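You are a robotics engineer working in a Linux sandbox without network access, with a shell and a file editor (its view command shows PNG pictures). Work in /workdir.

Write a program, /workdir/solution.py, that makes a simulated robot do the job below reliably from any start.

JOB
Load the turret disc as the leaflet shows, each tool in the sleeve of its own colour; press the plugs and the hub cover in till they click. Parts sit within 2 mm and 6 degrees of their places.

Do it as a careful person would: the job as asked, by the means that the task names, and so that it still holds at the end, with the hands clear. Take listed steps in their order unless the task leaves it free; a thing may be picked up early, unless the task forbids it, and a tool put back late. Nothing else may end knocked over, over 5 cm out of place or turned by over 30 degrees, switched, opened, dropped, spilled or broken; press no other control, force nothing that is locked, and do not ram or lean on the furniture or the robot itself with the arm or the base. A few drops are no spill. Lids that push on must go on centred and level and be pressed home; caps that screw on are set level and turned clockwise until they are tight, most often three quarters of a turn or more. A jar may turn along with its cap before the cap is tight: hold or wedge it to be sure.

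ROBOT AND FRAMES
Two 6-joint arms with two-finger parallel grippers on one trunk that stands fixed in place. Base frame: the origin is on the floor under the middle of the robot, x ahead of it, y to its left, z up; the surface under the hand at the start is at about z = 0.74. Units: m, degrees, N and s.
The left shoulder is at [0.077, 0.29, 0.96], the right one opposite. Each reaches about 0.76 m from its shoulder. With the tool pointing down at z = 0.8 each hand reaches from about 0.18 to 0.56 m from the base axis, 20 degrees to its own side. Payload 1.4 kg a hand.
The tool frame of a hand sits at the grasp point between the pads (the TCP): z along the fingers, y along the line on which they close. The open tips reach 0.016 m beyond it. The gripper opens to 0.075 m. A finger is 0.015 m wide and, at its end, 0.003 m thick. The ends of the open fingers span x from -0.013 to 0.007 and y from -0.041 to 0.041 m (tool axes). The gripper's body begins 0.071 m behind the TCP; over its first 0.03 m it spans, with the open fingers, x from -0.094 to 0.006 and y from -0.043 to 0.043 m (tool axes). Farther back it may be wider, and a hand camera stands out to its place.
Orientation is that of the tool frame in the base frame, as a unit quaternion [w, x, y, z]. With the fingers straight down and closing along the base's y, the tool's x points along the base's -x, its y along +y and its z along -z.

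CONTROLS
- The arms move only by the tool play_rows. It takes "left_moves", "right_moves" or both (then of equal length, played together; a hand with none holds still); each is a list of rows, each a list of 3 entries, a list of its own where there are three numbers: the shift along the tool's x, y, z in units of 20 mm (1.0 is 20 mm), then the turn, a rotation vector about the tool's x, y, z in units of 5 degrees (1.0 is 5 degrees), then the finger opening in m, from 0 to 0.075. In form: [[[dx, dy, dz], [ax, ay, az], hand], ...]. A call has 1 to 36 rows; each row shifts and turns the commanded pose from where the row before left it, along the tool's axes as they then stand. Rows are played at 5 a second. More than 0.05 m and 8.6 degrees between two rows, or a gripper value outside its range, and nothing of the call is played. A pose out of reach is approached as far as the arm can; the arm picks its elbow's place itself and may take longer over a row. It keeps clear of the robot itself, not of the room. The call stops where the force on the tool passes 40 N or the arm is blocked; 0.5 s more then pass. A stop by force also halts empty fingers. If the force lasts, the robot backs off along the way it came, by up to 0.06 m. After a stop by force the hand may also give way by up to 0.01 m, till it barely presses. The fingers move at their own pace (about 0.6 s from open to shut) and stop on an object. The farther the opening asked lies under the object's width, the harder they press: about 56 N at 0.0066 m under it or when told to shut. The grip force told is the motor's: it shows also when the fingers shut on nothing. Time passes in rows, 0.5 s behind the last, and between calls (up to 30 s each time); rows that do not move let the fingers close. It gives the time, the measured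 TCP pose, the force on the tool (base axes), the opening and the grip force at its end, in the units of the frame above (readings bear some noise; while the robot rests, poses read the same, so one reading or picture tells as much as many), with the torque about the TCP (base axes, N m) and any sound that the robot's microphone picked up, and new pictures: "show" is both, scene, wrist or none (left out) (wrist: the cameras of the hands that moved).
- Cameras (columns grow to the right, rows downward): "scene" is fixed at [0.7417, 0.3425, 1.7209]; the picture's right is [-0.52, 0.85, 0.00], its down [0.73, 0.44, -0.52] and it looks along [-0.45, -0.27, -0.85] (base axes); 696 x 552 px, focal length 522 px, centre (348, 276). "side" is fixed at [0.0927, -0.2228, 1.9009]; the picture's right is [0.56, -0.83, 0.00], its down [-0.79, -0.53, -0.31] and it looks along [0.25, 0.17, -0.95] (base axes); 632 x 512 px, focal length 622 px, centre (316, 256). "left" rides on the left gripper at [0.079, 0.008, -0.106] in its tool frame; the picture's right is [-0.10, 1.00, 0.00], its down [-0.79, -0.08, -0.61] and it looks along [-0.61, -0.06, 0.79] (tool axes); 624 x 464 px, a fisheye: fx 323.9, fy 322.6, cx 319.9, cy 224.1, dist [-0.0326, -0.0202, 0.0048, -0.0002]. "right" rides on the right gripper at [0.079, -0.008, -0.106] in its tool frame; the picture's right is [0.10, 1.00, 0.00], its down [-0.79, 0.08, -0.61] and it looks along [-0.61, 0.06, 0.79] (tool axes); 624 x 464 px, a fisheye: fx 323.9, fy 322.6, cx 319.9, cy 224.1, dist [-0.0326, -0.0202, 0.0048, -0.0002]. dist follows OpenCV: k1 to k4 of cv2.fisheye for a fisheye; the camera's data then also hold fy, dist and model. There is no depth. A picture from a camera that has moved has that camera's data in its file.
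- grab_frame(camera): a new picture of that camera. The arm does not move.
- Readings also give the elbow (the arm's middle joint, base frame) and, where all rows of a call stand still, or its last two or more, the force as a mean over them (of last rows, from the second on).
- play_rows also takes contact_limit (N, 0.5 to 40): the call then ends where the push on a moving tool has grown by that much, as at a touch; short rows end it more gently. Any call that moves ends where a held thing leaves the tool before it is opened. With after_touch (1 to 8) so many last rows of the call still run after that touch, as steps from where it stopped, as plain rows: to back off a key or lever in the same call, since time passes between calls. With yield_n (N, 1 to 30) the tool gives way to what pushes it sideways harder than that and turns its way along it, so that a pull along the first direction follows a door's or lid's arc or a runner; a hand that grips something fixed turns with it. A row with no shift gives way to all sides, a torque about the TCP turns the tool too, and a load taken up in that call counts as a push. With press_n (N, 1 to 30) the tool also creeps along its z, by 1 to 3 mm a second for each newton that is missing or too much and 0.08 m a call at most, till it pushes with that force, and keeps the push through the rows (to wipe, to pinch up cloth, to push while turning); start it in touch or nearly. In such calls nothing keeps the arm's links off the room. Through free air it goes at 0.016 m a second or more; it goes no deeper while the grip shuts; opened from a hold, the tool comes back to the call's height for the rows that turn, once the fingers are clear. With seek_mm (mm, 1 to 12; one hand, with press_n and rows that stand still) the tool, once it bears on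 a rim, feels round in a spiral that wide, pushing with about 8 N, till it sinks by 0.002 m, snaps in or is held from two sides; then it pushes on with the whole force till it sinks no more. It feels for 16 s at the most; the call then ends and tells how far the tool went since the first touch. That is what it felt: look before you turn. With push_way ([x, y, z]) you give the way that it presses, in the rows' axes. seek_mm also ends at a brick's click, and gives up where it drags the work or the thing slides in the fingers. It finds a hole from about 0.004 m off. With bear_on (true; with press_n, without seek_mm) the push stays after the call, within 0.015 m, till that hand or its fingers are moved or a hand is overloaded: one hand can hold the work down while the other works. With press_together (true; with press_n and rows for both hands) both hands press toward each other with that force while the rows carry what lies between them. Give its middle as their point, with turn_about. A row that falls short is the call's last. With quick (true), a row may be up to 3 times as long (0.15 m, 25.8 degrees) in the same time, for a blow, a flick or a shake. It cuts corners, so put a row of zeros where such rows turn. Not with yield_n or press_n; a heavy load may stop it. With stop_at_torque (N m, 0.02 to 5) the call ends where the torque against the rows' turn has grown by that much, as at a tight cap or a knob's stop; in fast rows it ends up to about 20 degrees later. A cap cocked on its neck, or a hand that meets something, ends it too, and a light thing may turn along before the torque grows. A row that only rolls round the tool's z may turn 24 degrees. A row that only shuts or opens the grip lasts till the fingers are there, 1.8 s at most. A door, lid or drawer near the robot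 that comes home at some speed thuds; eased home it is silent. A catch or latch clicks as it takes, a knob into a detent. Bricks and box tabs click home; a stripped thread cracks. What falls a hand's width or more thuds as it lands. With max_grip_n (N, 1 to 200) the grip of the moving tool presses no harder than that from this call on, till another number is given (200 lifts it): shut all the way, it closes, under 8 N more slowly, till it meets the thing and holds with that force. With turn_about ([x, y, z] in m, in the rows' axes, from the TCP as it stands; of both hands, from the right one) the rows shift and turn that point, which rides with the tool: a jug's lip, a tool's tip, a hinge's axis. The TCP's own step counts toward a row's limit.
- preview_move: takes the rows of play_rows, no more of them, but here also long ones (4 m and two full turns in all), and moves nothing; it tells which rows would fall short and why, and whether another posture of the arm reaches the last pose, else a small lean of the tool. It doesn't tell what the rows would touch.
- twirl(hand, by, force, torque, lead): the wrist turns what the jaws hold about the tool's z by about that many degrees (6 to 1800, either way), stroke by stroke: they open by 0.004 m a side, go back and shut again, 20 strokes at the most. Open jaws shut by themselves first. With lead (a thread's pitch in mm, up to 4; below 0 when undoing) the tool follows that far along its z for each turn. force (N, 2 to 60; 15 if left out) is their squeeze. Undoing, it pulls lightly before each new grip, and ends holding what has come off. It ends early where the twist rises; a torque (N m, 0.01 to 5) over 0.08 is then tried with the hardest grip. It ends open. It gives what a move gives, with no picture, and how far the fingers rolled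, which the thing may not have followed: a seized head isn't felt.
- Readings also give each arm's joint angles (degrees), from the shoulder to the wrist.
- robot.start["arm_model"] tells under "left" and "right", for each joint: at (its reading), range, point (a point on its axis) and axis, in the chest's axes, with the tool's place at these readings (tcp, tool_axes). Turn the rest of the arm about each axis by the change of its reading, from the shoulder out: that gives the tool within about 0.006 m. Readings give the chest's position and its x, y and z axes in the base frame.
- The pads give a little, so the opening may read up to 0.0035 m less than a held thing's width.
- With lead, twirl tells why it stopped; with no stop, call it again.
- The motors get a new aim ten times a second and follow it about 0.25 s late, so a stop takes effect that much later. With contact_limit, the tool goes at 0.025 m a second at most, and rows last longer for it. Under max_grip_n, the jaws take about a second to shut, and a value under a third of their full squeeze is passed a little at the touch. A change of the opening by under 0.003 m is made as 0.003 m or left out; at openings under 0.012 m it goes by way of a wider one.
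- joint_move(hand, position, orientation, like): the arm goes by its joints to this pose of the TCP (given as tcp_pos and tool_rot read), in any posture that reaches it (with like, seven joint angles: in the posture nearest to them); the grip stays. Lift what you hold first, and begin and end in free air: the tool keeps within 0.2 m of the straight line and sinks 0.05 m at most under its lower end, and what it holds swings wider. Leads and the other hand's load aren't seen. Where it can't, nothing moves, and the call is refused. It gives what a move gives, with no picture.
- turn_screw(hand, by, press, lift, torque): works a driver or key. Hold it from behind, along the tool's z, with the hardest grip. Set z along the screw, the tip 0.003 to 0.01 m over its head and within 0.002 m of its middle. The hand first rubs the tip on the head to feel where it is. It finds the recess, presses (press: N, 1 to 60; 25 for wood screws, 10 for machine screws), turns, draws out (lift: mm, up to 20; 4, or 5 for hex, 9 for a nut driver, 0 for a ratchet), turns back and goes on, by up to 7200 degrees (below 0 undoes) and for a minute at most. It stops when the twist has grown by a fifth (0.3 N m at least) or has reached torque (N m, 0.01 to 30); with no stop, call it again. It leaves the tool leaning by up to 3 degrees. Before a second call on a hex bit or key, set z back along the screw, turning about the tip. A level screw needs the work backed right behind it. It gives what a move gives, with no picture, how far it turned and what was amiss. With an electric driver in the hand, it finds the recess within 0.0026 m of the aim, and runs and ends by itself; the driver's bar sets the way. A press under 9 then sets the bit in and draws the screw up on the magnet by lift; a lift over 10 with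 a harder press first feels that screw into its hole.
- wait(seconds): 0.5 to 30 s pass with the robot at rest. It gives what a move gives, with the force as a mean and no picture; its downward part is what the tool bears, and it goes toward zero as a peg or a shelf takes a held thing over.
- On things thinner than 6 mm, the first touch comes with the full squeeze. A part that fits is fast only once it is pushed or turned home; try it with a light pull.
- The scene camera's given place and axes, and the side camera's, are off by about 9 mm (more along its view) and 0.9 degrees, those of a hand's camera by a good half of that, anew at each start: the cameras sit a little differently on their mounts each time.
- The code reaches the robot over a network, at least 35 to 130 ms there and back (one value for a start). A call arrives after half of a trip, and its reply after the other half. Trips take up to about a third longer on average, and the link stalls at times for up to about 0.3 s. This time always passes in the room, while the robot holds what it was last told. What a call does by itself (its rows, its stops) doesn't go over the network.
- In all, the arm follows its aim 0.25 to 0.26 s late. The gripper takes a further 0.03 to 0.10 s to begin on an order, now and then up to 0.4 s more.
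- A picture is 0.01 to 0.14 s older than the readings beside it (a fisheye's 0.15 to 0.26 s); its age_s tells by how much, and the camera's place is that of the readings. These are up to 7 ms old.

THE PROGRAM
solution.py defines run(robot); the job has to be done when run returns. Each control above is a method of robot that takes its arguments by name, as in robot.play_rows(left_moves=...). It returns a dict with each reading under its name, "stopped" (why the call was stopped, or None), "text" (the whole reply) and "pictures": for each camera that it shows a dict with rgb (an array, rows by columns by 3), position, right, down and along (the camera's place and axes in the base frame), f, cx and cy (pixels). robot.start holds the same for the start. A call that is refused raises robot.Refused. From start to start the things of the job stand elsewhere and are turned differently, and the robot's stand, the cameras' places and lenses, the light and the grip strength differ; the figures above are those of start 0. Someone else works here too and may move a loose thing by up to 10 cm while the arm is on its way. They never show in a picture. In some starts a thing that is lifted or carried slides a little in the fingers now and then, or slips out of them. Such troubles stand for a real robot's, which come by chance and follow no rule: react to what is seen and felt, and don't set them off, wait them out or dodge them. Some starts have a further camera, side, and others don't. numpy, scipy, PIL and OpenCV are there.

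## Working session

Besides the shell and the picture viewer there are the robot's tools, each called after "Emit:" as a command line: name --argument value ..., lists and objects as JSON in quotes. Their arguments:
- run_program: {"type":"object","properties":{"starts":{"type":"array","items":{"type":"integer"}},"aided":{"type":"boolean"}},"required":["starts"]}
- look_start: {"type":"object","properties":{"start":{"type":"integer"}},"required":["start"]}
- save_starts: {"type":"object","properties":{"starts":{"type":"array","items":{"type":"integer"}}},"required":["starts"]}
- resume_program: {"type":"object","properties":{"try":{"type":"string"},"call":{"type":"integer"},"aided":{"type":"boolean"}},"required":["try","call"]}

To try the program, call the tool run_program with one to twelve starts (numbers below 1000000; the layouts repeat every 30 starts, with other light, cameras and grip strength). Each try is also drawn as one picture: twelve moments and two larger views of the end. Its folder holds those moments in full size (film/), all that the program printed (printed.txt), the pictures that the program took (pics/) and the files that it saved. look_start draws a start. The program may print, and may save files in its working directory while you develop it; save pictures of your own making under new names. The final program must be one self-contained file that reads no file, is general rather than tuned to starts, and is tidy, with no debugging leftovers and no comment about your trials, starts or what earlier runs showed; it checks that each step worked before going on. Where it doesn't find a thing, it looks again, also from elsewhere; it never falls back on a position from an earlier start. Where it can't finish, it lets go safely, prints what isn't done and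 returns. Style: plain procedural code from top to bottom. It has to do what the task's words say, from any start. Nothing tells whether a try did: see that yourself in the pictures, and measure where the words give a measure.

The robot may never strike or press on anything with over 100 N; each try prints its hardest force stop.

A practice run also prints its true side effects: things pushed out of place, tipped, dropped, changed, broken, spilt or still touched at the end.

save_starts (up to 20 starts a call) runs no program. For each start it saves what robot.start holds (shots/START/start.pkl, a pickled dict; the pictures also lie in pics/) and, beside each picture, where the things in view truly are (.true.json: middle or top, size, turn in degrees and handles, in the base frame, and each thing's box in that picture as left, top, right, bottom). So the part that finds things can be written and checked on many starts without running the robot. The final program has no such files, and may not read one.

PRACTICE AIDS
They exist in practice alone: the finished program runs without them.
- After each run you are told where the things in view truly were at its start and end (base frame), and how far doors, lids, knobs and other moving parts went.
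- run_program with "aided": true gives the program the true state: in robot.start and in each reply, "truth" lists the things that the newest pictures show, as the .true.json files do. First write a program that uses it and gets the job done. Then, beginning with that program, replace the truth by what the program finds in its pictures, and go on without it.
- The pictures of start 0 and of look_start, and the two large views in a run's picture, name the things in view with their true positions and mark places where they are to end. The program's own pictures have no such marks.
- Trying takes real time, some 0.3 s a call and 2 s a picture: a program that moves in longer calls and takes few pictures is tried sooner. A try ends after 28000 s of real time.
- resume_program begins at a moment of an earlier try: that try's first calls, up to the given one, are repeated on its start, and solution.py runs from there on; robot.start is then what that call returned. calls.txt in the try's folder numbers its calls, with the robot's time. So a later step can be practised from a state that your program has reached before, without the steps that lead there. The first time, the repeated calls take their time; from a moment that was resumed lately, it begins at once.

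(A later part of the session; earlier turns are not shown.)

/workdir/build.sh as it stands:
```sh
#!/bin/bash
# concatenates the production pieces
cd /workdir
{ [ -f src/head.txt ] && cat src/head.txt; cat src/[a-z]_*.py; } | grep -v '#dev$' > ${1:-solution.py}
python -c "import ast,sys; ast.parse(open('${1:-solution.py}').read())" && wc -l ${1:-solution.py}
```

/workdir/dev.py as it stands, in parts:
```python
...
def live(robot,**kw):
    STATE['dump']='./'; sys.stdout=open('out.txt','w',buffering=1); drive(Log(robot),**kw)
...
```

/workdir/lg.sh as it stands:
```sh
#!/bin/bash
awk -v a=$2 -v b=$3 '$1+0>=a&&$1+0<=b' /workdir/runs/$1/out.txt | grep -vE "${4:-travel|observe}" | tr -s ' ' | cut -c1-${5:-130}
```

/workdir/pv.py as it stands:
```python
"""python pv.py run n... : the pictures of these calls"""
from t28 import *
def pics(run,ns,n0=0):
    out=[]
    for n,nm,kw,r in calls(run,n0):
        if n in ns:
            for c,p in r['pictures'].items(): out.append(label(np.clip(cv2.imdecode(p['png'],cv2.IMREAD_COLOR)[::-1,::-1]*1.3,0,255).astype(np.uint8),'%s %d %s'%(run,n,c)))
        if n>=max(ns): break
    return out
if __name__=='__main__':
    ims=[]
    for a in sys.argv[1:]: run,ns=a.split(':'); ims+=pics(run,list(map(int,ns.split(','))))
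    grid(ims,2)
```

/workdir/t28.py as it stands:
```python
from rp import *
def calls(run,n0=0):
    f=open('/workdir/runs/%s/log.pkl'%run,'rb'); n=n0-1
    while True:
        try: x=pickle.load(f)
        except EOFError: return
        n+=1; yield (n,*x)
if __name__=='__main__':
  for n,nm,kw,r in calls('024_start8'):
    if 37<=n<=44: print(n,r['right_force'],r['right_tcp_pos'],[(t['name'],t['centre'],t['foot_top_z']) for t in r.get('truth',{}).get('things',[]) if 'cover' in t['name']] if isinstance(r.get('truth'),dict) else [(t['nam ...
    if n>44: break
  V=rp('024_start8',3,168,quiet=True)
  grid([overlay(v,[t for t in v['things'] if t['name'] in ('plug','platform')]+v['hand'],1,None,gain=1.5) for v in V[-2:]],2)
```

Emit:
resume_program --try "036_start151" --call 44

```text
start 151: the program ran to its end; ended at 172 s after 24 calls; force stops 0; side effects: none; picture: runs/037_start151/film.png
truly, at the start (base frame, m): tool holder middle [0.261, 0.221, 0.775], turned 17.0 degrees; red reducing sleeve middle [0.359, -0.254, 0.758], turned 81.0 degrees; spotting drill middle [0.49, -0.358, 0.786], turned -90.0 degrees; tool holder middle [0.248, 0.14, 0.775], turned 77.0 degrees; blue reducing sleeve middle [0.559, -0.352, 0.758], turned 109.0 degrees; twist drill middle [0.49, -0.196, 0.798], turned -90.0 degrees; tool holder middle [0.431, 0.51, 0.775], turned -86.0 degrees; green reducing sleeve middle [0.325, 0.165, 0.758], turned -165.0 degrees; reamer middle [0.49, -0.304, 0.794], turned -90.0 degrees; tool holder middle [0.66, 0.362, 0.775], turned -8.0 degrees; white reducing sleeve middle [0.585, 0.002, 0.758], turned 133.0 degrees; countersink middle [0.521, 0.153, 0.782], turned 103.0 degrees; tool holder middle [0.576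, 0.242, 0.775], turned 24.0 degrees; orange reducing sleeve middle [0.381, -0.314, 0.758], turned 94.0 degrees; bar stop middle [0.385, -0.483, 0.778], turned 77.0 degrees; blanking plug middle [0.345, 0.466, 0.753], turned -125.0 degrees
truly, at the end (base frame, m): tool holder middle [0.261, 0.221, 0.775], turned 17.0 degrees; red reducing sleeve middle [0.359, -0.254, 0.758], turned 81.0 degrees; spotting drill middle [0.49, -0.358, 0.786], turned -90.0 degrees; tool holder middle [0.248, 0.14, 0.775], turned 77.0 degrees; blue reducing sleeve middle [0.559, -0.352, 0.758], turned 109.0 degrees; twist drill middle [0.49, -0.196, 0.798], turned -90.0 degrees; tool holder middle [0.431, 0.51, 0.775], turned -86.0 degrees; green reducing sleeve middle [0.325, 0.165, 0.758], turned -165.0 degrees; reamer middle [0.49, -0.304, 0.794], turned -90.0 degrees; tool holder middle [0.66, 0.362, 0.775], turned -8.0 degrees; white reducing sleeve middle [0.585, 0.002, 0.758], turned 133.0 degrees; countersink middle [0.521, 0.153, 0.782], turned 103.0 degrees; tool holder middle [0.576, 0.242, 0.775], turned 24.0 degrees; orange reducing sleeve middle [0.381, -0.314, 0.758], turned 94.0 degrees; bar stop middle [0.385, -0.483, 0.778], turned 77.0 degrees; blanking plug middle [0.49, 0.11, 0.802], turned 175.0 degrees
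```

```bash
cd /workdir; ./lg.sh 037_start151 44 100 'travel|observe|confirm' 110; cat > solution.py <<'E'
import sys; sys.path.insert(0,'/workdir')
import dev
def run(robot): dev.live(robot,resume=('/workdir/runs/036_start150/ck03.pkl',3),upto=4)
E
```

```text
 44 STEP 1 plug 5 sim 0 real 65 cpu 1
 48 PLAN plug 5 left c0.6 lean8 j456 -66,0,1>-36,-1,-3 gap8 at (340.9 469.1 740.0)
 51 down (0.1 -0.2 0.9)
 52 shut (-0.7 -0.7 0.4) width 20.5
 55 grip (-0.9 -0.2 0.4) [-0.1 2.4 0.0] 1.10 
 57 grip (-0.7 -0.1 0.1) [0.1 2.9 -0.0] 1.10 
 59 dip (-0.2 -0.1 2.8) (1.3 0.2 -2.5)
 60 push (-0.4 0.9 -12.3)
 61 press 14 (-0.4 0.4 -2.2) False
 62 press 22 (-0.6 1.1 -4.2) False
 63 ! None heard: snap
 63 press 30 (-3.1 2.3 -9.9) True
 66 seated? (1.1 0.6 -1.1) [-0.5 1.6 -0.0] 0.81 0.87
 68 END sim 172 real 101 cpu 3
```

Emit:
resume_program --try "036_start150" --call 124

```text
start 150: the program ran to its end; ended at 335 s after 36 calls; force stops 0; side effects: none; picture: runs/038_start150/film.png
truly, at the start (base frame, m): tool holder middle [0.206, 0.378, 0.775], turned 22.0 degrees; red reducing sleeve middle [0.309, -0.335, 0.758], turned 127.0 degrees; spotting drill middle [0.44, -0.458, 0.786], turned -90.0 degrees; tool holder middle [0.303, 0.087, 0.775], turned -164.0 degrees; blue reducing sleeve middle [0.501, -0.256, 0.758], turned -49.0 degrees; twist drill middle [0.44, -0.296, 0.798], turned -90.0 degrees; tool holder middle [0.222, 0.148, 0.775], turned 26.0 degrees; green reducing sleeve middle [0.443, -0.5, 0.758], turned -2.0 degrees; reamer middle [0.44, -0.404, 0.794], turned -90.0 degrees; tool holder middle [0.239, 0.28, 0.775], turned -114.0 degrees; white reducing sleeve middle [0.214, -0.251, 0.758], turned -145.0 degrees; countersink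 middle [0.529, -0.086, 0.782], turned -177.0 degrees; tool holder middle [0.525, 0.226, 0.775], turned 104.0 degrees; orange reducing sleeve middle [0.322, -0.452, 0.758], turned 24.0 degrees; bar stop middle [0.416, -0.183, 0.778], turned 165.0 degrees; blanking plug middle [0.208, -0.139, 0.753], turned 153.0 degrees
truly, at the end (base frame, m): tool holder middle [0.206, 0.378, 0.775], turned 22.0 degrees; red reducing sleeve middle [0.309, -0.335, 0.758], turned 127.0 degrees; spotting drill middle [0.44, -0.458, 0.786], turned -90.0 degrees; tool holder middle [0.303, 0.087, 0.775], turned -164.0 degrees; blue reducing sleeve middle [0.501, -0.256, 0.758], turned -49.0 degrees; twist drill middle [0.44, -0.296, 0.798], turned -90.0 degrees; tool holder middle [0.222, 0.148, 0.775], turned 26.0 degrees; green reducing sleeve middle [0.443, -0.5, 0.758], turned -2.0 degrees; reamer middle [0.44, -0.404, 0.794], turned -90.0 degrees; tool holder middle [0.239, 0.28, 0.775], turned -114.0 degrees; white reducing sleeve middle [0.214, -0.251, 0.758], turned -145.0 degrees; countersink middle [0.529, -0.086, 0.782], turned -177.0 degrees; tool holder middle [0.525, 0.226, 0.775], turned 104.0 degrees; orange reducing sleeve middle [0.322, -0.452, 0.758], turned 24.0 degrees; bar stop middle [0.416, -0.183, 0.778], turned 165.0 degrees; blanking plug middle [0.38, -0.135, 0.802], turned -131.0 degrees
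```

```bash
cd /workdir && ./lg.sh 038_start150 125 200 'travel|observe|confirm' 110
```

```text
 128 PLAN plug 7 left c1.1 lean2 j456 -25,-3,-100>-36,-1,-1 gap8 at (542.3 128.7 739.9)
 132 down (-1.2 -0.0 -0.9)
 135 shut (0.1 -0.7 -0.7) width 20.7
 138 grip (0.2 0.0 -0.8) [0.0 1.9 0.0] 1.06 
 140 grip (-0.2 -0.2 -0.9) [-0.2 2.0 0.0] 1.03 
 144 dip (-0.5 1.2 2.4) (-0.3 1.2 0.7)
 145 push (-0.1 1.9 0.2)
 146 grip (-0.3 -0.1 -0.8) [-0.2 2.8 0.0] 1.07 
 146 seen (0.6 2.6 0.8)
 151 dip (-0.3 -0.3 4.1) (-0.1 -1.1 -4.0)
 152 press 14 (-0.0 0.0 0.8) False
 153 press 22 (-0.3 -0.0 0.1) False
 154 press 30 (-1.5 2.1 -1.9) False
 155 ! None heard: snap
 155 press 26 (0.1 -0.4 -1.3) True
 158 seated? (0.0 0.7 -0.3) [-0.6 -0.1 0.0] 0.82 0.87
 160 END sim 335 real 230 cpu 3
```

```bash
cd /workdir && ./build.sh /tmp/b.py && cp -r src v/src_039 && cp stub_drill.py solution.py && cat solution.py
```

```text
2065 /tmp/b.py
import sys; sys.path.insert(0,'/workdir')
import dev
def run(robot): dev.live(robot,drops=0.85)
```

Emit:
run_program --starts '[182,183,185,187,190,192,202,206]' --aided true

```text
start 182: the program ran to its end; ended at 54 s after 22 calls; force stops 0; side effects: none; picture: runs/039_start182/film.png
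truly, at the start (base frame, m): tool holder middle [0.266, 0.206, 0.775], turned 137.0 degrees; red reducing sleeve middle [0.323, -0.292, 0.758], turned -100.0 degrees; spotting drill middle [0.49, -0.458, 0.786], turned -90.0 degrees; tool holder middle [0.526, 0.385, 0.775], turned 64.0 degrees; blue reducing sleeve middle [0.258, -0.284, 0.758], turned 35.0 degrees; twist drill middle [0.49, -0.296, 0.798], turned -90.0 degrees; tool holder middle [0.505, 0.12, 0.781], turned 176.0 degrees; green reducing sleeve middle [0.373, -0.219, 0.758], turned 10.0 degrees; reamer middle [0.49, -0.404, 0.794], turned -90.0 degrees; tool holder middle [0.347, 0.217, 0.775], turned -19.0 degrees; white reducing sleeve middle [0.416, -0.542, 0.758], turned 113.0 degrees; countersink middle [0.544, -0.119, 0.782], turned -149.0 degrees; tool holder middle [0.349, 0.131, 0.775], turned -119.0 degrees; orange reducing sleeve middle [0.568, -0.4, 0.758], turned -159.0 degrees; bar stop middle [0.567, -0.312, 0.778], turned -114.0 degrees; blanking plug middle [0.261, 0.318, 0.753], turned 0.0 degrees
truly, at the end (base frame, m): tool holder middle [0.266, 0.206, 0.775], turned 137.0 degrees; red reducing sleeve middle [0.323, -0.292, 0.758], turned -100.0 degrees; spotting drill middle [0.49, -0.458, 0.786], turned -90.0 degrees; tool holder middle [0.526, 0.385, 0.775], turned 64.0 degrees; blue reducing sleeve middle [0.258, -0.284, 0.758], turned 35.0 degrees; twist drill middle [0.49, -0.296, 0.798], turned -90.0 degrees; tool holder middle [0.505, 0.12, 0.781], turned 176.0 degrees; green reducing sleeve middle [0.373, -0.219, 0.758], turned 10.0 degrees; reamer middle [0.49, -0.404, 0.794], turned -90.0 degrees; tool holder middle [0.347, 0.217, 0.775], turned -19.0 degrees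; white reducing sleeve middle [0.416, -0.542, 0.758], turned 113.0 degrees; countersink middle [0.544, -0.119, 0.782], turned -149.0 degrees; tool holder middle [0.349, 0.131, 0.775], turned -119.0 degrees; orange reducing sleeve middle [0.568, -0.4, 0.758], turned -159.0 degrees; bar stop middle [0.567, -0.312, 0.778], turned -114.0 degrees; blanking plug middle [0.261, 0.318, 0.753], turned 0.0 degrees
/workdir/src/e_calib.py:22: RuntimeWarning: divide by zero encountered in divide
  ratios = np.median(wood / wood[:, 1:2], 0)
/workdir/src/e_calib.py:22: RuntimeWarning: invalid value encountered in divide
  ratios = np.median(wood / wood[:, 1:2], 0)
/workdir/src/d_vision.py:32: RuntimeWarning: invalid value encountered in cast
  return valid[np.clip(at[..., 1], 0, valid.shape[0] - 1).astype(int), np.clip(at[..., 0], 0, valid.shape[1] - 1).astype(int)] > 0

start 183: the program ran to its end; ended at 2944 s after 1193 calls; force stops 1, the hardest at 40 N; side effects: none; picture: runs/039_start183/film.png
truly, at the start (base frame, m): tool holder middle [0.55, 0.428, 0.775], turned -134.0 degrees; red reducing sleeve middle [0.48, -0.404, 0.77], turned 168.0 degrees; spotting drill middle [0.54, -0.458, 0.786], turned -90.0 degrees; tool holder middle [0.394, 0.135, 0.775], turned -57.0 degrees; blue reducing sleeve middle [0.318, -0.178, 0.758], turned 26.0 degrees; twist drill middle [0.54, -0.296, 0.798], turned -90.0 degrees; tool holder middle [0.684, 0.208, 0.775], turned -60.0 degrees; green reducing sleeve middle [0.601, -0.298, 0.758], turned -32.0 degrees; reamer middle [0.54, -0.404, 0.794], turned -90.0 degrees; tool holder middle [0.461, 0.408, 0.775], turned 51.0 degrees; white reducing sleeve middle [0.301, -0.337, 0.758], turned -165.0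 degrees; countersink middle [0.645, -0.016, 0.782], turned 66.0 degrees; tool holder middle [0.386, 0.394, 0.775], turned 110.0 degrees; orange reducing sleeve middle [0.607, -0.138, 0.758], turned 49.0 degrees; bar stop middle [0.379, -0.373, 0.778], turned 11.0 degrees; blanking plug middle [0.313, 0.332, 0.753], turned 9.0 degrees
truly, at the end (base frame, m): tool holder middle [0.42, -0.11, 0.799], turned -135.0 degrees; red reducing sleeve middle [0.395, -0.05, 0.826], turned -171.0 degrees; spotting drill middle [0.395, -0.05, 0.849], turned -7.0 degrees; tool holder middle [0.565, -0.05, 0.799], turned 1.0 degrees; blue reducing sleeve middle [0.42, -0.11, 0.826], turned 9.0 degrees; twist drill middle [0.42, -0.11, 0.86], turned -52.0 degrees; tool holder middle [0.395, -0.05, 0.799], turned 180.0 degrees; green reducing sleeve middle [0.54, -0.11, 0.826], turned -31.0 degrees; reamer middle [0.54, -0.11, 0.856], turned 29.0 degrees; tool holder middle [0.54, -0.11, 0.799], turned -45.0 degrees; white reducing sleeve middle [0.565, -0.05, 0.826], turned -88.0 degrees; countersink middle [0.35, 0.119, 0.751], turned 167.0 degrees; tool holder middle [0.48, 0.035, 0.799], turned 91.0 degrees; orange reducing sleeve middle [0.48, 0.035, 0.826], turned -152.0 degrees; bar stop middle [0.48, 0.035, 0.844], turned 72.0 degrees; blanking plug middle [0.42, 0.01, 0.802], turned -99.0 degrees

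start 185: the program ran to its end; ended at 4108 s after 1537 calls; force stops 1, the hardest at 40 N; side effects: td tool5 on the floor; td tool7 on the floor; td plug8 on the floor; picture: runs/039_start185/film.png
truly, at the start (base frame, m): tool holder middle [0.319, 0.076, 0.775], turned -174.0 degrees; red reducing sleeve middle [0.57, -0.5, 0.758], turned 39.0 degrees; spotting drill middle [0.487, -0.486, 0.786], turned -90.0 degrees; tool holder middle [0.651, 0.155, 0.775], turned -113.0 degrees; blue reducing sleeve middle [0.278, -0.246, 0.758], turned 119.0 degrees; twist drill middle [0.486, -0.324, 0.798], turned -90.0 degrees; tool holder middle [0.363, 0.378, 0.775], turned 32.0 degrees; green reducing sleeve middle [0.554, -0.281, 0.758], turned -178.0 degrees; reamer middle [0.487, -0.432, 0.794], turned -90.0 degrees; tool holder middle [0.549, 0.037, 0.775], turned 138.0 degrees; white reducing sleeve middle [0.248, -0.323, 0.758], turned -168.0 degrees; countersink middle [0.57, -0.576, 0.782], turned -27.0 degrees; tool holder middle [0.571, 0.341, 0.775], turned -83.0 degrees; orange reducing sleeve middle [0.582, -0.186, 0.758], turned 28.0 degrees; bar stop middle [0.244, -0.076, 0.778], turned 133.0 degrees; blanking plug middle [0.303, -0.002, 0.753], turned -178.0 degrees
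truly, at the end (base frame, m): tool holder middle [0.515, -0.1, 0.799], turned 0.0 degrees; red reducing sleeve middle [0.345, -0.1, 0.826], turned 57.0 degrees; spotting drill middle [0.345, -0.1, 0.849], turned -6.0 degrees; tool holder middle [0.345, -0.1, 0.799], turned -179.0 degrees; blue reducing sleeve middle [0.37, -0.16, 0.826], turned -175.0 degrees; twist drill middle [0.486, -0.324, 0.798], turned -89.0 degrees; tool holder middle [0.43, -0.015, 0.799], turned 90.0 degrees; green reducing sleeve middle [0.49, -0.16, 0.826], turned -158.0 degrees; reamer middle [0.49, -0.16, 0.856], turned -157.0 degrees; tool holder middle [0.37, -0.16, 0.799], turned -136.0 degrees; white reducing sleeve middle [0.515, -0.099, 0.826], turned -78.0 degrees; countersink middle [0.706, -0.87, 0.012], turned 7.0 degrees; tool holder middle [0.49, -0.16, 0.799], turned -45.0 degrees; orange reducing sleeve middle [0.43, -0.015, 0.826], turned 39.0 degrees; bar stop middle [0.245, -0.625, 0.012], turned -63.0 degrees; blanking plug middle [0.49, -0.04, 0.802], turned -179.0 degrees

start 187: the program ran to its end; ended at 3614 s after 1438 calls; force stops 4, the hardest at 45 N; side effects: td plug6 on the floor; td holder5 is still touched; picture: runs/039_start187/film.png
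truly, at the start (base frame, m): tool holder middle [0.595, 0.166, 0.775], turned 146.0 degrees; red reducing sleeve middle [0.588, -0.497, 0.758], turned -136.0 degrees; spotting drill middle [0.49, -0.508, 0.786], turned -90.0 degrees; tool holder middle [0.288, 0.328, 0.775], turned -27.0 degrees; blue reducing sleeve middle [0.402, -0.582, 0.755], turned -174.0 degrees; twist drill middle [0.49, -0.346, 0.798], turned -90.0 degrees; tool holder middle [0.458, 0.115, 0.781], turned 174.0 degrees; green reducing sleeve middle [0.321, -0.439, 0.758], turned -19.0 degrees; reamer middle [0.49, -0.454, 0.794], turned -90.0 degrees; tool holder middle [0.319, 0.008, 0.775], turned -102.0 degrees; white reducing sleeve middle [0.582, -0.176, 0.758], turned 157.0 degrees; countersink middle [0.624, -0.35, 0.782], turned -150.0 degrees; tool holder middle [0.608, 0.28, 0.775], turned 160.0 degrees; orange reducing sleeve middle [0.505, -0.599, 0.758], turned 142.0 degrees; bar stop middle [0.374, -0.418, 0.778], turned -86.0 degrees; blanking plug middle [0.54, 0.016, 0.753], turned 61.0 degrees
truly, at the end (base frame, m): tool holder middle [0.37, -0.16, 0.799], turned -135.0 degrees; red reducing sleeve middle [0.59, -0.498, 0.758], turned -136.0 degrees; spotting drill middle [0.49, -0.508, 0.786], turned -90.0 degrees; tool holder middle [0.43, -0.015, 0.799], turned 90.0 degrees; blue reducing sleeve middle [0.37, -0.16, 0.826], turned -11.0 degrees; twist drill middle [0.37, -0.16, 0.86], turned 98.0 degrees; tool holder middle [0.515, -0.1, 0.799], turned 0.0 degrees; green reducing sleeve middle [0.49, -0.16, 0.826], turned -55.0 degrees; reamer middle [0.49, -0.16, 0.856], turned 129.0 degrees; tool holder middle [0.177, -0.101, 0.771], turned 28.0 degrees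; white reducing sleeve middle [0.515, -0.1, 0.826], turned -16.0 degrees; countersink middle [0.515, -0.1, 0.848], turned 117.0 degrees; tool holder middle [0.49, -0.16, 0.799], turned -45.0 degrees; orange reducing sleeve middle [0.43, -0.015, 0.826], turned -27.0 degrees; bar stop middle [0.43, -0.015, 0.844], turned -137.0 degrees; blanking plug middle [0.43, -0.185, 0.802], turned 30.0 degrees

start 190: the program ran to its end; ended at 2078 s after 909 calls; force stops 1, the hardest at 40 N; side effects: td holder4 on the floor; picture: runs/039_start190/film.png
truly, at the start (base frame, m): tool holder middle [0.265, 0.161, 0.775], turned -99.0 degrees; red reducing sleeve middle [0.587, 0.068, 0.758], turned 16.0 degrees; spotting drill middle [0.498, -0.318, 0.786], turned -88.0 degrees; tool holder middle [0.62, 0.43, 0.775], turned -107.0 degrees; blue reducing sleeve middle [0.36, -0.377, 0.758], turned 73.0 degrees; twist drill middle [0.493, -0.157, 0.798], turned -88.0 degrees; tool holder middle [0.318, 0.35, 0.775], turned 59.0 degrees; green reducing sleeve middle [0.535, -0.15, 0.758], turned 43.0 degrees; reamer middle [0.496, -0.265, 0.794], turned -88.0 degrees; tool holder middle [0.256, 0.525, 0.775], turned -86.0 degrees; white reducing sleeve middle [0.549, -0.031, 0.758], turned -61.0 degrees; countersink middle [0.242, 0.049, 0.782], turned -35.0 degrees; tool holder middle [0.378, 0.579, 0.775], turned 40.0 degrees; orange reducing sleeve middle [0.389, -0.1, 0.758], turned -169.0 degrees; bar stop middle [0.318, -0.075, 0.778], turned 160.0 degrees; blanking plug middle [0.606, 0.338, 0.753], turned -71.0 degrees
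truly, at the end (base frame, m): tool holder middle [0.49, 0.04, 0.799], turned -45.0 degrees; red reducing sleeve middle [0.587, 0.068, 0.758], turned 16.0 degrees; spotting drill middle [0.498, -0.318, 0.786], turned -88.0 degrees; tool holder middle [0.43, 0.185, 0.799], turned 89.0 degrees; blue reducing sleeve middle [0.37, 0.04, 0.826], turned 122.0 degrees; twist drill middle [0.37, 0.04, 0.86], turned 49.0 degrees; tool holder middle [-0.491, 0.748, 0.022], turned -124.0 degrees; green reducing sleeve middle [0.49, 0.04, 0.826], turned 46.0 degrees; reamer middle [0.49, 0.04, 0.856], turned -44.0 degrees; tool holder middle [0.37, 0.04, 0.799], turned -135.0 degrees; white reducing sleeve middle [0.515, 0.1, 0.826], turned -170.0 degrees; countersink middle [0.515, 0.1, 0.848], turned 82.0 degrees; tool holder middle [0.515, 0.1, 0.799], turned 1.0 degrees; orange reducing sleeve middle [0.43, 0.185, 0.826], turned 122.0 degrees; bar stop middle [0.43, 0.185, 0.844], turned 132.0 degrees; blanking plug middle [0.37, 0.16, 0.802], turned 5.0 degrees

start 192: the program ran to its end; ended at 3808 s after 1380 calls; force stops 0; side effects: none; picture: runs/039_start192/film.png
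truly, at the start (base frame, m): tool holder middle [0.467, 0.488, 0.775], turned 133.0 degrees; red reducing sleeve middle [0.553, -0.138, 0.758], turned -177.0 degrees; spotting drill middle [0.49, -0.358, 0.786], turned -90.0 degrees; tool holder middle [0.573, 0.335, 0.775], turned -74.0 degrees; blue reducing sleeve middle [0.405, -0.434, 0.758], turned -4.0 degrees; twist drill middle [0.49, -0.196, 0.798], turned -90.0 degrees; tool holder middle [0.672, 0.402, 0.775], turned -138.0 degrees; green reducing sleeve middle [0.332, -0.386, 0.758], turned 109.0 degrees; reamer middle [0.49, -0.304, 0.794], turned -90.0 degrees; tool holder middle [0.296, 0.197, 0.775], turned -103.0 degrees; white reducing sleeve middle [0.555, -0.369, 0.758], turned -106.0 degrees; countersink middle [0.591, -0.228, 0.782], turned -20.0 degrees; tool holder middle [0.413, 0.285, 0.781], turned -176.0 degrees; orange reducing sleeve middle [0.366, -0.317, 0.758], turned 104.0 degrees; bar stop middle [0.298, -0.055, 0.778], turned -167.0 degrees; blanking plug middle [0.304, 0.337, 0.753], turned -33.0 degrees
truly, at the end (base frame, m): tool holder middle [0.266, 0.337, 0.762], turned 99.0 degrees; red reducing sleeve middle [0.553, -0.138, 0.758], turned -177.0 degrees; spotting drill middle [0.49, -0.358, 0.786], turned -90.0 degrees; tool holder middle [0.515, 0.05, 0.799], turned 0.0 degrees; blue reducing sleeve middle [0.369, -0.01, 0.826], turned 19.0 degrees; twist drill middle [0.369, -0.01, 0.86], turned -60.0 degrees; tool holder middle [0.37, -0.01, 0.799], turned -135.0 degrees; green reducing sleeve middle [0.49, -0.01, 0.826], turned -24.0 degrees; reamer middle [0.49, -0.01, 0.856], turned -54.0 degrees; tool holder middle [0.266, 0.213, 0.764], turned -128.0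 degrees; white reducing sleeve middle [0.515, 0.05, 0.826], turned -33.0 degrees; countersink middle [0.515, 0.05, 0.848], turned -165.0 degrees; tool holder middle [0.49, -0.01, 0.799], turned -43.0 degrees; orange reducing sleeve middle [0.366, -0.317, 0.758], turned 104.0 degrees; bar stop middle [0.298, -0.055, 0.778], turned -167.0 degrees; blanking plug middle [0.49, 0.11, 0.802], turned -64.0 degrees

start 202: the program ran to its end; ended at 3514 s after 1218 calls; force stops 0; side effects: td tool5 on the floor; td plug6 on the floor; picture: runs/039_start202/film.png
truly, at the start (base frame, m): tool holder middle [0.293, 0.286, 0.775], turned 80.0 degrees; red reducing sleeve middle [0.445, -0.254, 0.758], turned -30.0 degrees; spotting drill middle [0.55, -0.345, 0.786], turned -89.0 degrees; tool holder middle [0.463, 0.557, 0.775], turned 23.0 degrees; blue reducing sleeve middle [0.574, -0.008, 0.758], turned 81.0 degrees; twist drill middle [0.547, -0.183, 0.798], turned -89.0 degrees; tool holder middle [0.359, 0.301, 0.775], turned 91.0 degrees; green reducing sleeve middle [0.437, -0.16, 0.758], turned 141.0 degrees; reamer middle [0.549, -0.291, 0.794], turned -89.0 degrees; tool holder middle [0.269, 0.387, 0.775], turned 173.0 degrees; white reducing sleeve middle [0.372, -0.281, 0.758], turned -167.0 degrees; countersink middle [0.237, 0.14, 0.782], turned 139.0 degrees; tool holder middle [0.609, 0.471, 0.775], turned 94.0 degrees; orange reducing sleeve middle [0.313, -0.306, 0.758], turned -104.0 degrees; bar stop middle [0.271, -0.035, 0.778], turned -110.0 degrees; blanking plug middle [0.318, 0.216, 0.753], turned -145.0 degrees
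truly, at the end (base frame, m): tool holder middle [0.49, 0.04, 0.799], turned -45.0 degrees; red reducing sleeve middle [0.445, -0.254, 0.758], turned -30.0 degrees; spotting drill middle [0.55, -0.346, 0.786], turned -89.0 degrees; tool holder middle [0.515, 0.1, 0.799], turned 0.0 degrees; blue reducing sleeve middle [0.37, 0.04, 0.826], turned 89.0 degrees; twist drill middle [0.37, 0.04, 0.86], turned -60.0 degrees; tool holder middle [0.388, 0.25, 0.763], turned 29.0 degrees; green reducing sleeve middle [0.49, 0.04, 0.826], turned 47.0 degrees; reamer middle [0.421, -0.091, 0.747], turned -97.0 degrees; tool holder middle [0.37, 0.04, 0.799], turned -135.0 degrees; white reducing sleeve middle [0.515, 0.1, 0.826], turned 124.0 degrees; countersink middle [0.279, 0.104, 0.012], turned 134.0 degrees; tool holder middle [0.43, 0.185, 0.799], turned 90.0 degrees; orange reducing sleeve middle [0.43, 0.185, 0.826], turned -160.0 degrees; bar stop middle [0.43, 0.185, 0.844], turned -25.0 degrees; blanking plug middle [0.43, 0.015, 0.802], turned -145.0 degrees

start 206: the program ran to its end; ended at 2958 s after 1174 calls; force stops 0; side effects: td tool5 on the floor; td holder7 on the floor; picture: runs/039_start206/film.png
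truly, at the start (base frame, m): tool holder middle [0.413, 0.528, 0.775], turned 11.0 degrees; red reducing sleeve middle [0.619, -0.185, 0.758], turned -1.0 degrees; spotting drill middle [0.54, -0.358, 0.786], turned -90.0 degrees; tool holder middle [0.354, 0.199, 0.775], turned 13.0 degrees; blue reducing sleeve middle [0.451, -0.442, 0.758], turned 14.0 degrees; twist drill middle [0.54, -0.196, 0.798], turned -90.0 degrees; tool holder middle [0.546, 0.266, 0.781], turned 180.0 degrees; green reducing sleeve middle [0.517, -0.095, 0.758], turned 166.0 degrees; reamer middle [0.54, -0.304, 0.794], turned -90.0 degrees; tool holder middle [0.736, 0.445, 0.775], turned -142.0 degrees; white reducing sleeve middle [0.606, -0.41, 0.758], turned -39.0 degrees; countersink middle [0.311, -0.005, 0.782], turned 59.0 degrees; tool holder middle [0.325, 0.352, 0.775], turned 72.0 degrees; orange reducing sleeve middle [0.53, -0.412, 0.758], turned 132.0 degrees; bar stop middle [0.643, -0.25, 0.778], turned -132.0 degrees; blanking plug middle [0.641, 0.306, 0.753], turned 142.0 degrees
truly, at the end (base frame, m): tool holder middle [0.48, 0.135, 0.799], turned 90.0 degrees; red reducing sleeve middle [0.619, -0.185, 0.758], turned -1.0 degrees; spotting drill middle [0.54, -0.358, 0.786], turned -90.0 degrees; tool holder middle [0.565, 0.05, 0.799], turned 0.0 degrees; blue reducing sleeve middle [0.42, -0.01, 0.826], turned -34.0 degrees; twist drill middle [0.42, -0.01, 0.86], turned -89.0 degrees; tool holder middle [0.54, -0.01, 0.799], turned -45.0 degrees; green reducing sleeve middle [0.54, -0.01, 0.826], turned 106.0 degrees; reamer middle [0.54, -0.01, 0.856], turned -52.0 degrees; tool holder middle [0.42, -0.01, 0.799], turned -135.0 degrees; white reducing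 sleeve middle [0.565, 0.05, 0.826], turned -57.0 degrees; countersink middle [0.631, 0.355, 0.012], turned 58.0 degrees; tool holder middle [-0.332, 0.607, 0.035], turned 38.0 degrees; orange reducing sleeve middle [0.48, 0.135, 0.826], turned -111.0 degrees; bar stop middle [0.48, 0.135, 0.844], turned -90.0 degrees; blanking plug middle [0.42, 0.11, 0.802], turned -82.0 degrees
```

```bash
cd /workdir && export OMP_NUM_THREADS=1 OPENBLAS_NUM_THREADS=1; tail -12 runs/039_start182/out.txt | cut -c1-160; python pv.py 039_start182:5,8,15,18
```

```text
    result = fit(fingers, [dict(view, hand=view["hand"][2:])], [], [0.006] * 3 + [0.2 * DEG] * 3, reach, view["tool"])
  File "/workdir/src/d_vision.py", line 100, in fit
    found = [find_edges(view, things, without(scene + view["hand"], things), width) for view in views]
             ~~~~~~~~~~^^^^^^^^^^^^^^^^^^^^^^^^^^^^^^^^^^^^^^^^^^^^^^^^^^^^^^^^^^^^
  File "/workdir/src/d_vision.py", line 62, in find_edges
    keep &= is_valid(view, pixels(view, points))
            ~~~~~~~~^^^^^^^^^^^^^^^^^^^^^^^^^^^^
  File "/workdir/src/d_vision.py", line 32, in is_valid
    return valid[np.clip(at[..., 1], 0, valid.shape[0] - 1).astype(int), np.clip(at[..., 0], 0, valid.shape[1] - 1).astype(int)] > 0
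           ~~~~~^^^^^^^^^^^^^^^^^^^^^^^^^^^^^^^^^^^^^^^^^^^^^^^^^^^^^^^^^^^^^^^^^^^^^^^^^^^^^^^^^^^^^^^^^^^^^^^^^^^^^^^^^^^^^^^^
IndexError: index -9223372036854775808 is out of bounds for axis 0 with size 464
  22 END sim 54 real 44 cpu 1
```

View /workdir/v/m.png

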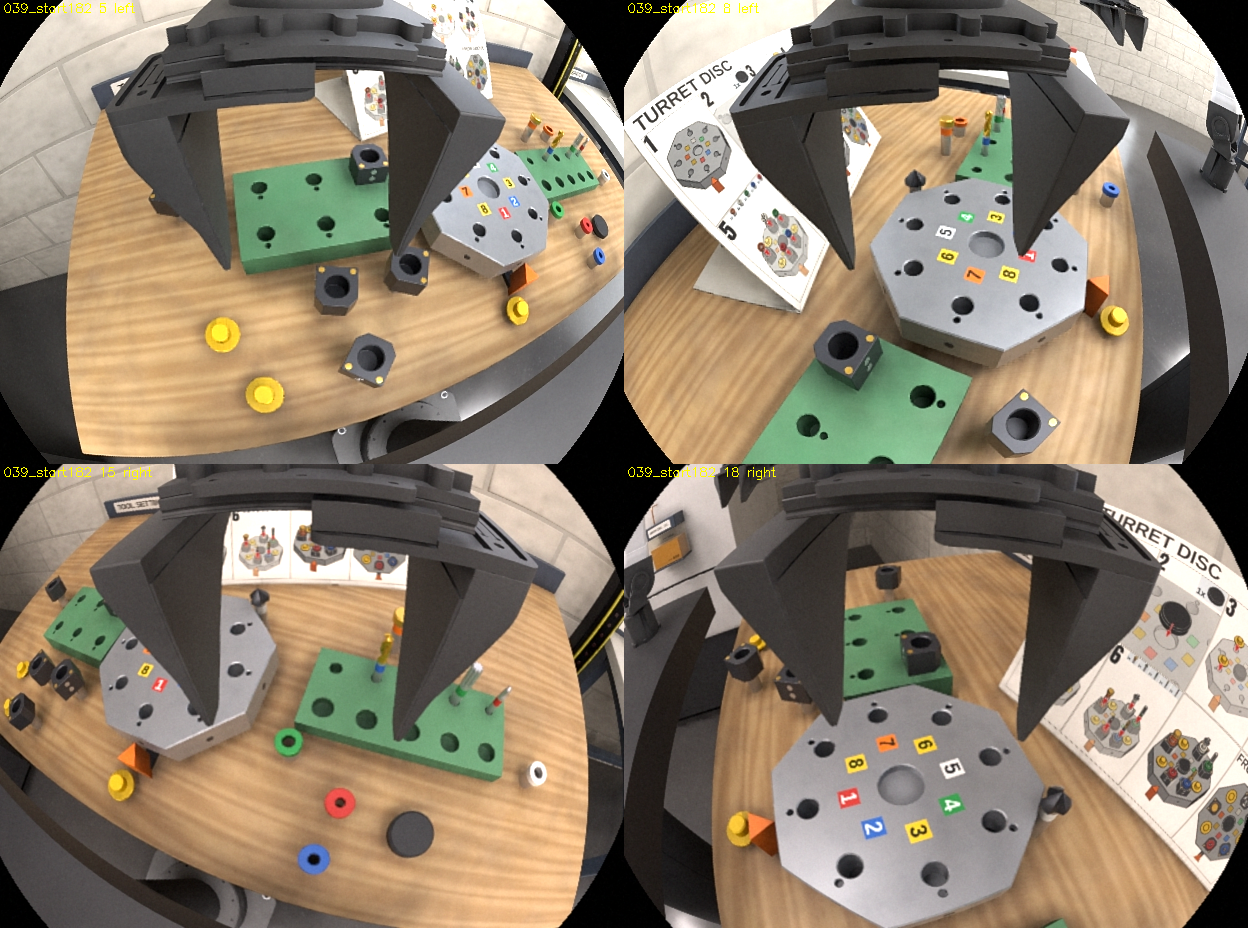

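```bash
cd /workdir; ls; cat src/e_calib.py | head -120
```

```text
__pycache__
build.sh
cal.pkl
calv.pkl
dev.py
dfit.py
ds
ds2
e1.py
e2.py
e3.py
e4.py
e5.py
exp.py
exp2.py
fixes.pkl
kin.py
lay
lg.sh
lib.py
meas.py
mkds.py
mksearch.py
mont.py
oldcal.py
ov.sh
ova.sh
pc.py
pics
plot.py
pv.py
rb.py
rp.py
runs
sh.py
shapefit.py
shots
solution.py
src
st.py
start0
stiff.py
stub.py
stub_drill.py
sub.py
t1.py
t10.py
t11.py
t12.py
t13.py
t14.py
t15.py
t16.py
t17.py
t18.py
t19.py
t2.py
t20.py
t21.py
t22.py
t23.py
t24.py
t25.py
t26.py
t27.py
t28.py
t3.py
t30.py
t31.py
t32.py
t33.py
t34.py
t35.py
t36.py
t37.py
t38.py
t39.py
t4.py
t40.py
t41.py
t42.py
t43.py
t44.py
t45.py
t46.py
t47.py
t48.py
t49.py
t5.py
t50.py
t51.py
t52.py
t53.py
t54.py
t55.py
t56.py
t57.py
t58.py
t59.py
t6.py
t60.py
t61.py
t62.py
t63.py
t64.py
t65.py
t66.py
t67.py
t68.py
t69.py
t7.py
t70.py
t71.py
t72.py
t73.py
t74.py
t75.py
t76.py
t77.py
t78.py
t79.py
t8.py
t80.py
t81.py
t82.py
t9.py
v
vis.py


# ---------------------------------------------------------------- learning how far the arms are off

def make_view(arm, picture):
    if "lens" not in arm:
        arm["lens"] = make_lens(picture)
    view = dict(arm=arm, lens=arm["lens"], rgb=picture["rgb"], joints=arm["joints"], slack=arm["slack"], width=arm["width"])
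    return place_view(view, tool_now(arm))


def place_view(view, tool):
    view.update(tool=tool, camera=tool @ camera_mount(view["arm"], view["arm"]["tune"]), hand=gripper(tool, view["width"]))
    return view


def balance_colours(views):
    """Sets a camera's colour gains so that the table's wood has its usual colour."""
    table = np.stack(np.meshgrid(np.linspace(0.22, 0.6, 30), np.linspace(-0.5, 0.5, 60), [TABLE]), -1)[:, :, 0]
    rgb = np.concatenate([sample(view["rgb"], pixels(view, table)).reshape(-1, 3) for view in views]).astype(float)
    wood = rgb[(rgb[:, 0] > 1.35 * rgb[:, 2]) & (rgb[:, 0] > 1.08 * rgb[:, 1]) & (rgb[:, 0] > 60)]
    ratios = np.median(wood / wood[:, 1:2], 0)
    views[0]["lens"]["gain"] = np.array(PALETTE["wood"][:3]) / ratios / np.median(wood[:, 1])


def whitener(information, shift, turn):
    """Turns a pose's error into standard deviations, allowing for this much error that no picture reveals."""
    spread = np.linalg.inv(information + np.eye(6)) + np.diag([shift] * 3 + [turn] * 3) ** 2
    return np.linalg.cholesky(np.linalg.inv(spread)).T


def note_disc(view, disc, result):
    """Keeps where the disc was seen from the camera."""
    view["arm"]["fixes"].append((view["joints"], view["slack"], inverse(disc["pose"]) @ view["camera"],
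                                 whitener(result["information"], 0.0005, 0.1 * DEG)))


def note_fingers(views):
    """Finds the open fingers in the clearest of these pictures, and so where the camera sits on the hand."""
    trials = []
    for view in views:
        fingers = gripper(view["tool"], view["width"])[:2]
        for reach in (24, 12):
            result = fit(fingers, [dict(view, hand=view["hand"][2:])], [], [0.006] * 3 + [0.2 * DEG] * 3, reach, view["tool"])
        tool = fingers[0]["pose"] @ pose([0, -view["width"] / 2, 0])
        trials.append((result["share"], inverse(tool) @ view["camera"], whitener(result["information"], 0.0004, DEG)))
    views[0]["arm"]["finger_fixes"] = [max(trials, key=lambda trial: trial[0])[1:]]


def calibrate(job):
    """Fits both arms' errors and the disc's place to all that has been noted."""
    size = len(TUNE_MEAN)

    def misfit(values):
        disc = pose([*values[-3:-1], TABLE]) @ spin(2, values[-1])
        parts = []
        for arm, tune in zip(job["arms"], values[:-3].reshape(2, size)):
            parts.append((tune - TUNE_MEAN) / TUNE_SPREAD)
            mount = camera_mount(arm, tune)
            joints, slack, seen, whiten = (np.array(x) for x in zip(*arm["fixes"]))
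            errors = (whiten @ to_six(seen @ inverse(modelled_tool(arm, joints, slack, tune) @ mount) @ disc)[..., None])[..., 0]
            parts.append((errors / (1 + (errors ** 2).sum(1, keepdims=True) / 25) ** 0.35).ravel())
            parts += [whiten @ to_six(seen @ inverse(mount)) for seen, whiten in arm["finger_fixes"]]
        return np.concatenate(parts)

    disc = job["disc"]["pose"]
    first = np.concatenate([arm["tune"] for arm in job["arms"]] + [[*disc[:2, 3], heading(disc)]])
    values = least_squares(misfit, first, x_scale=np.r_[TUNE_SPREAD, TUNE_SPREAD, 0.01, 0.01, 0.01], max_nfev=15).x
    for arm, tune in zip(job["arms"], values[:-3].reshape(2, size)):
        arm["tune"] = tune
    job["disc"]["pose"] = pose([*values[-3:-1], TABLE]) @ spin(2, values[-1])


def spot_disc(view):
    """Searches one picture for the disc; notes and returns it if it is there."""
    room = room_round(pose([0.4, 0, TABLE]))[:2]
    chart = make_chart([view], room[:1], (0.2, -0.4), (0.66, 0.4))
    for place in sweep(chart, SHAPES["disc"], raised(np.eye(4), TABLE), np.arange(-15, 16, 5) * DEG, 1):
        disc = make_thing("disc", place)
        for reach in (14, 6, 3):
            result = fit([disc], [view], room, [0.02] * 3 + [4 * DEG] * 3, reach, raised(disc["pose"], 0.06))
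        if result["share"] > 0.5 and result["amount"] > 120:
            note_disc(view, disc, result)
            return disc
```

```bash
cd /workdir; wc -l src/*
```

```text
      0 src/__pycache__
    133 src/a_math.py
    176 src/b_arm.py
    168 src/c_shapes.py
    199 src/d_vision.py
     84 src/e_calib.py
     67 src/e_room.py
    262 src/f_find.py
     54 src/g_survey.py
    236 src/h_plan.py
     14 src/head.txt
    123 src/i_move.py
    181 src/j_look.py
    247 src/k_handle.py
    162 src/l_job.py
   2106 totalwc: src/__pycache__: Is a directory
```

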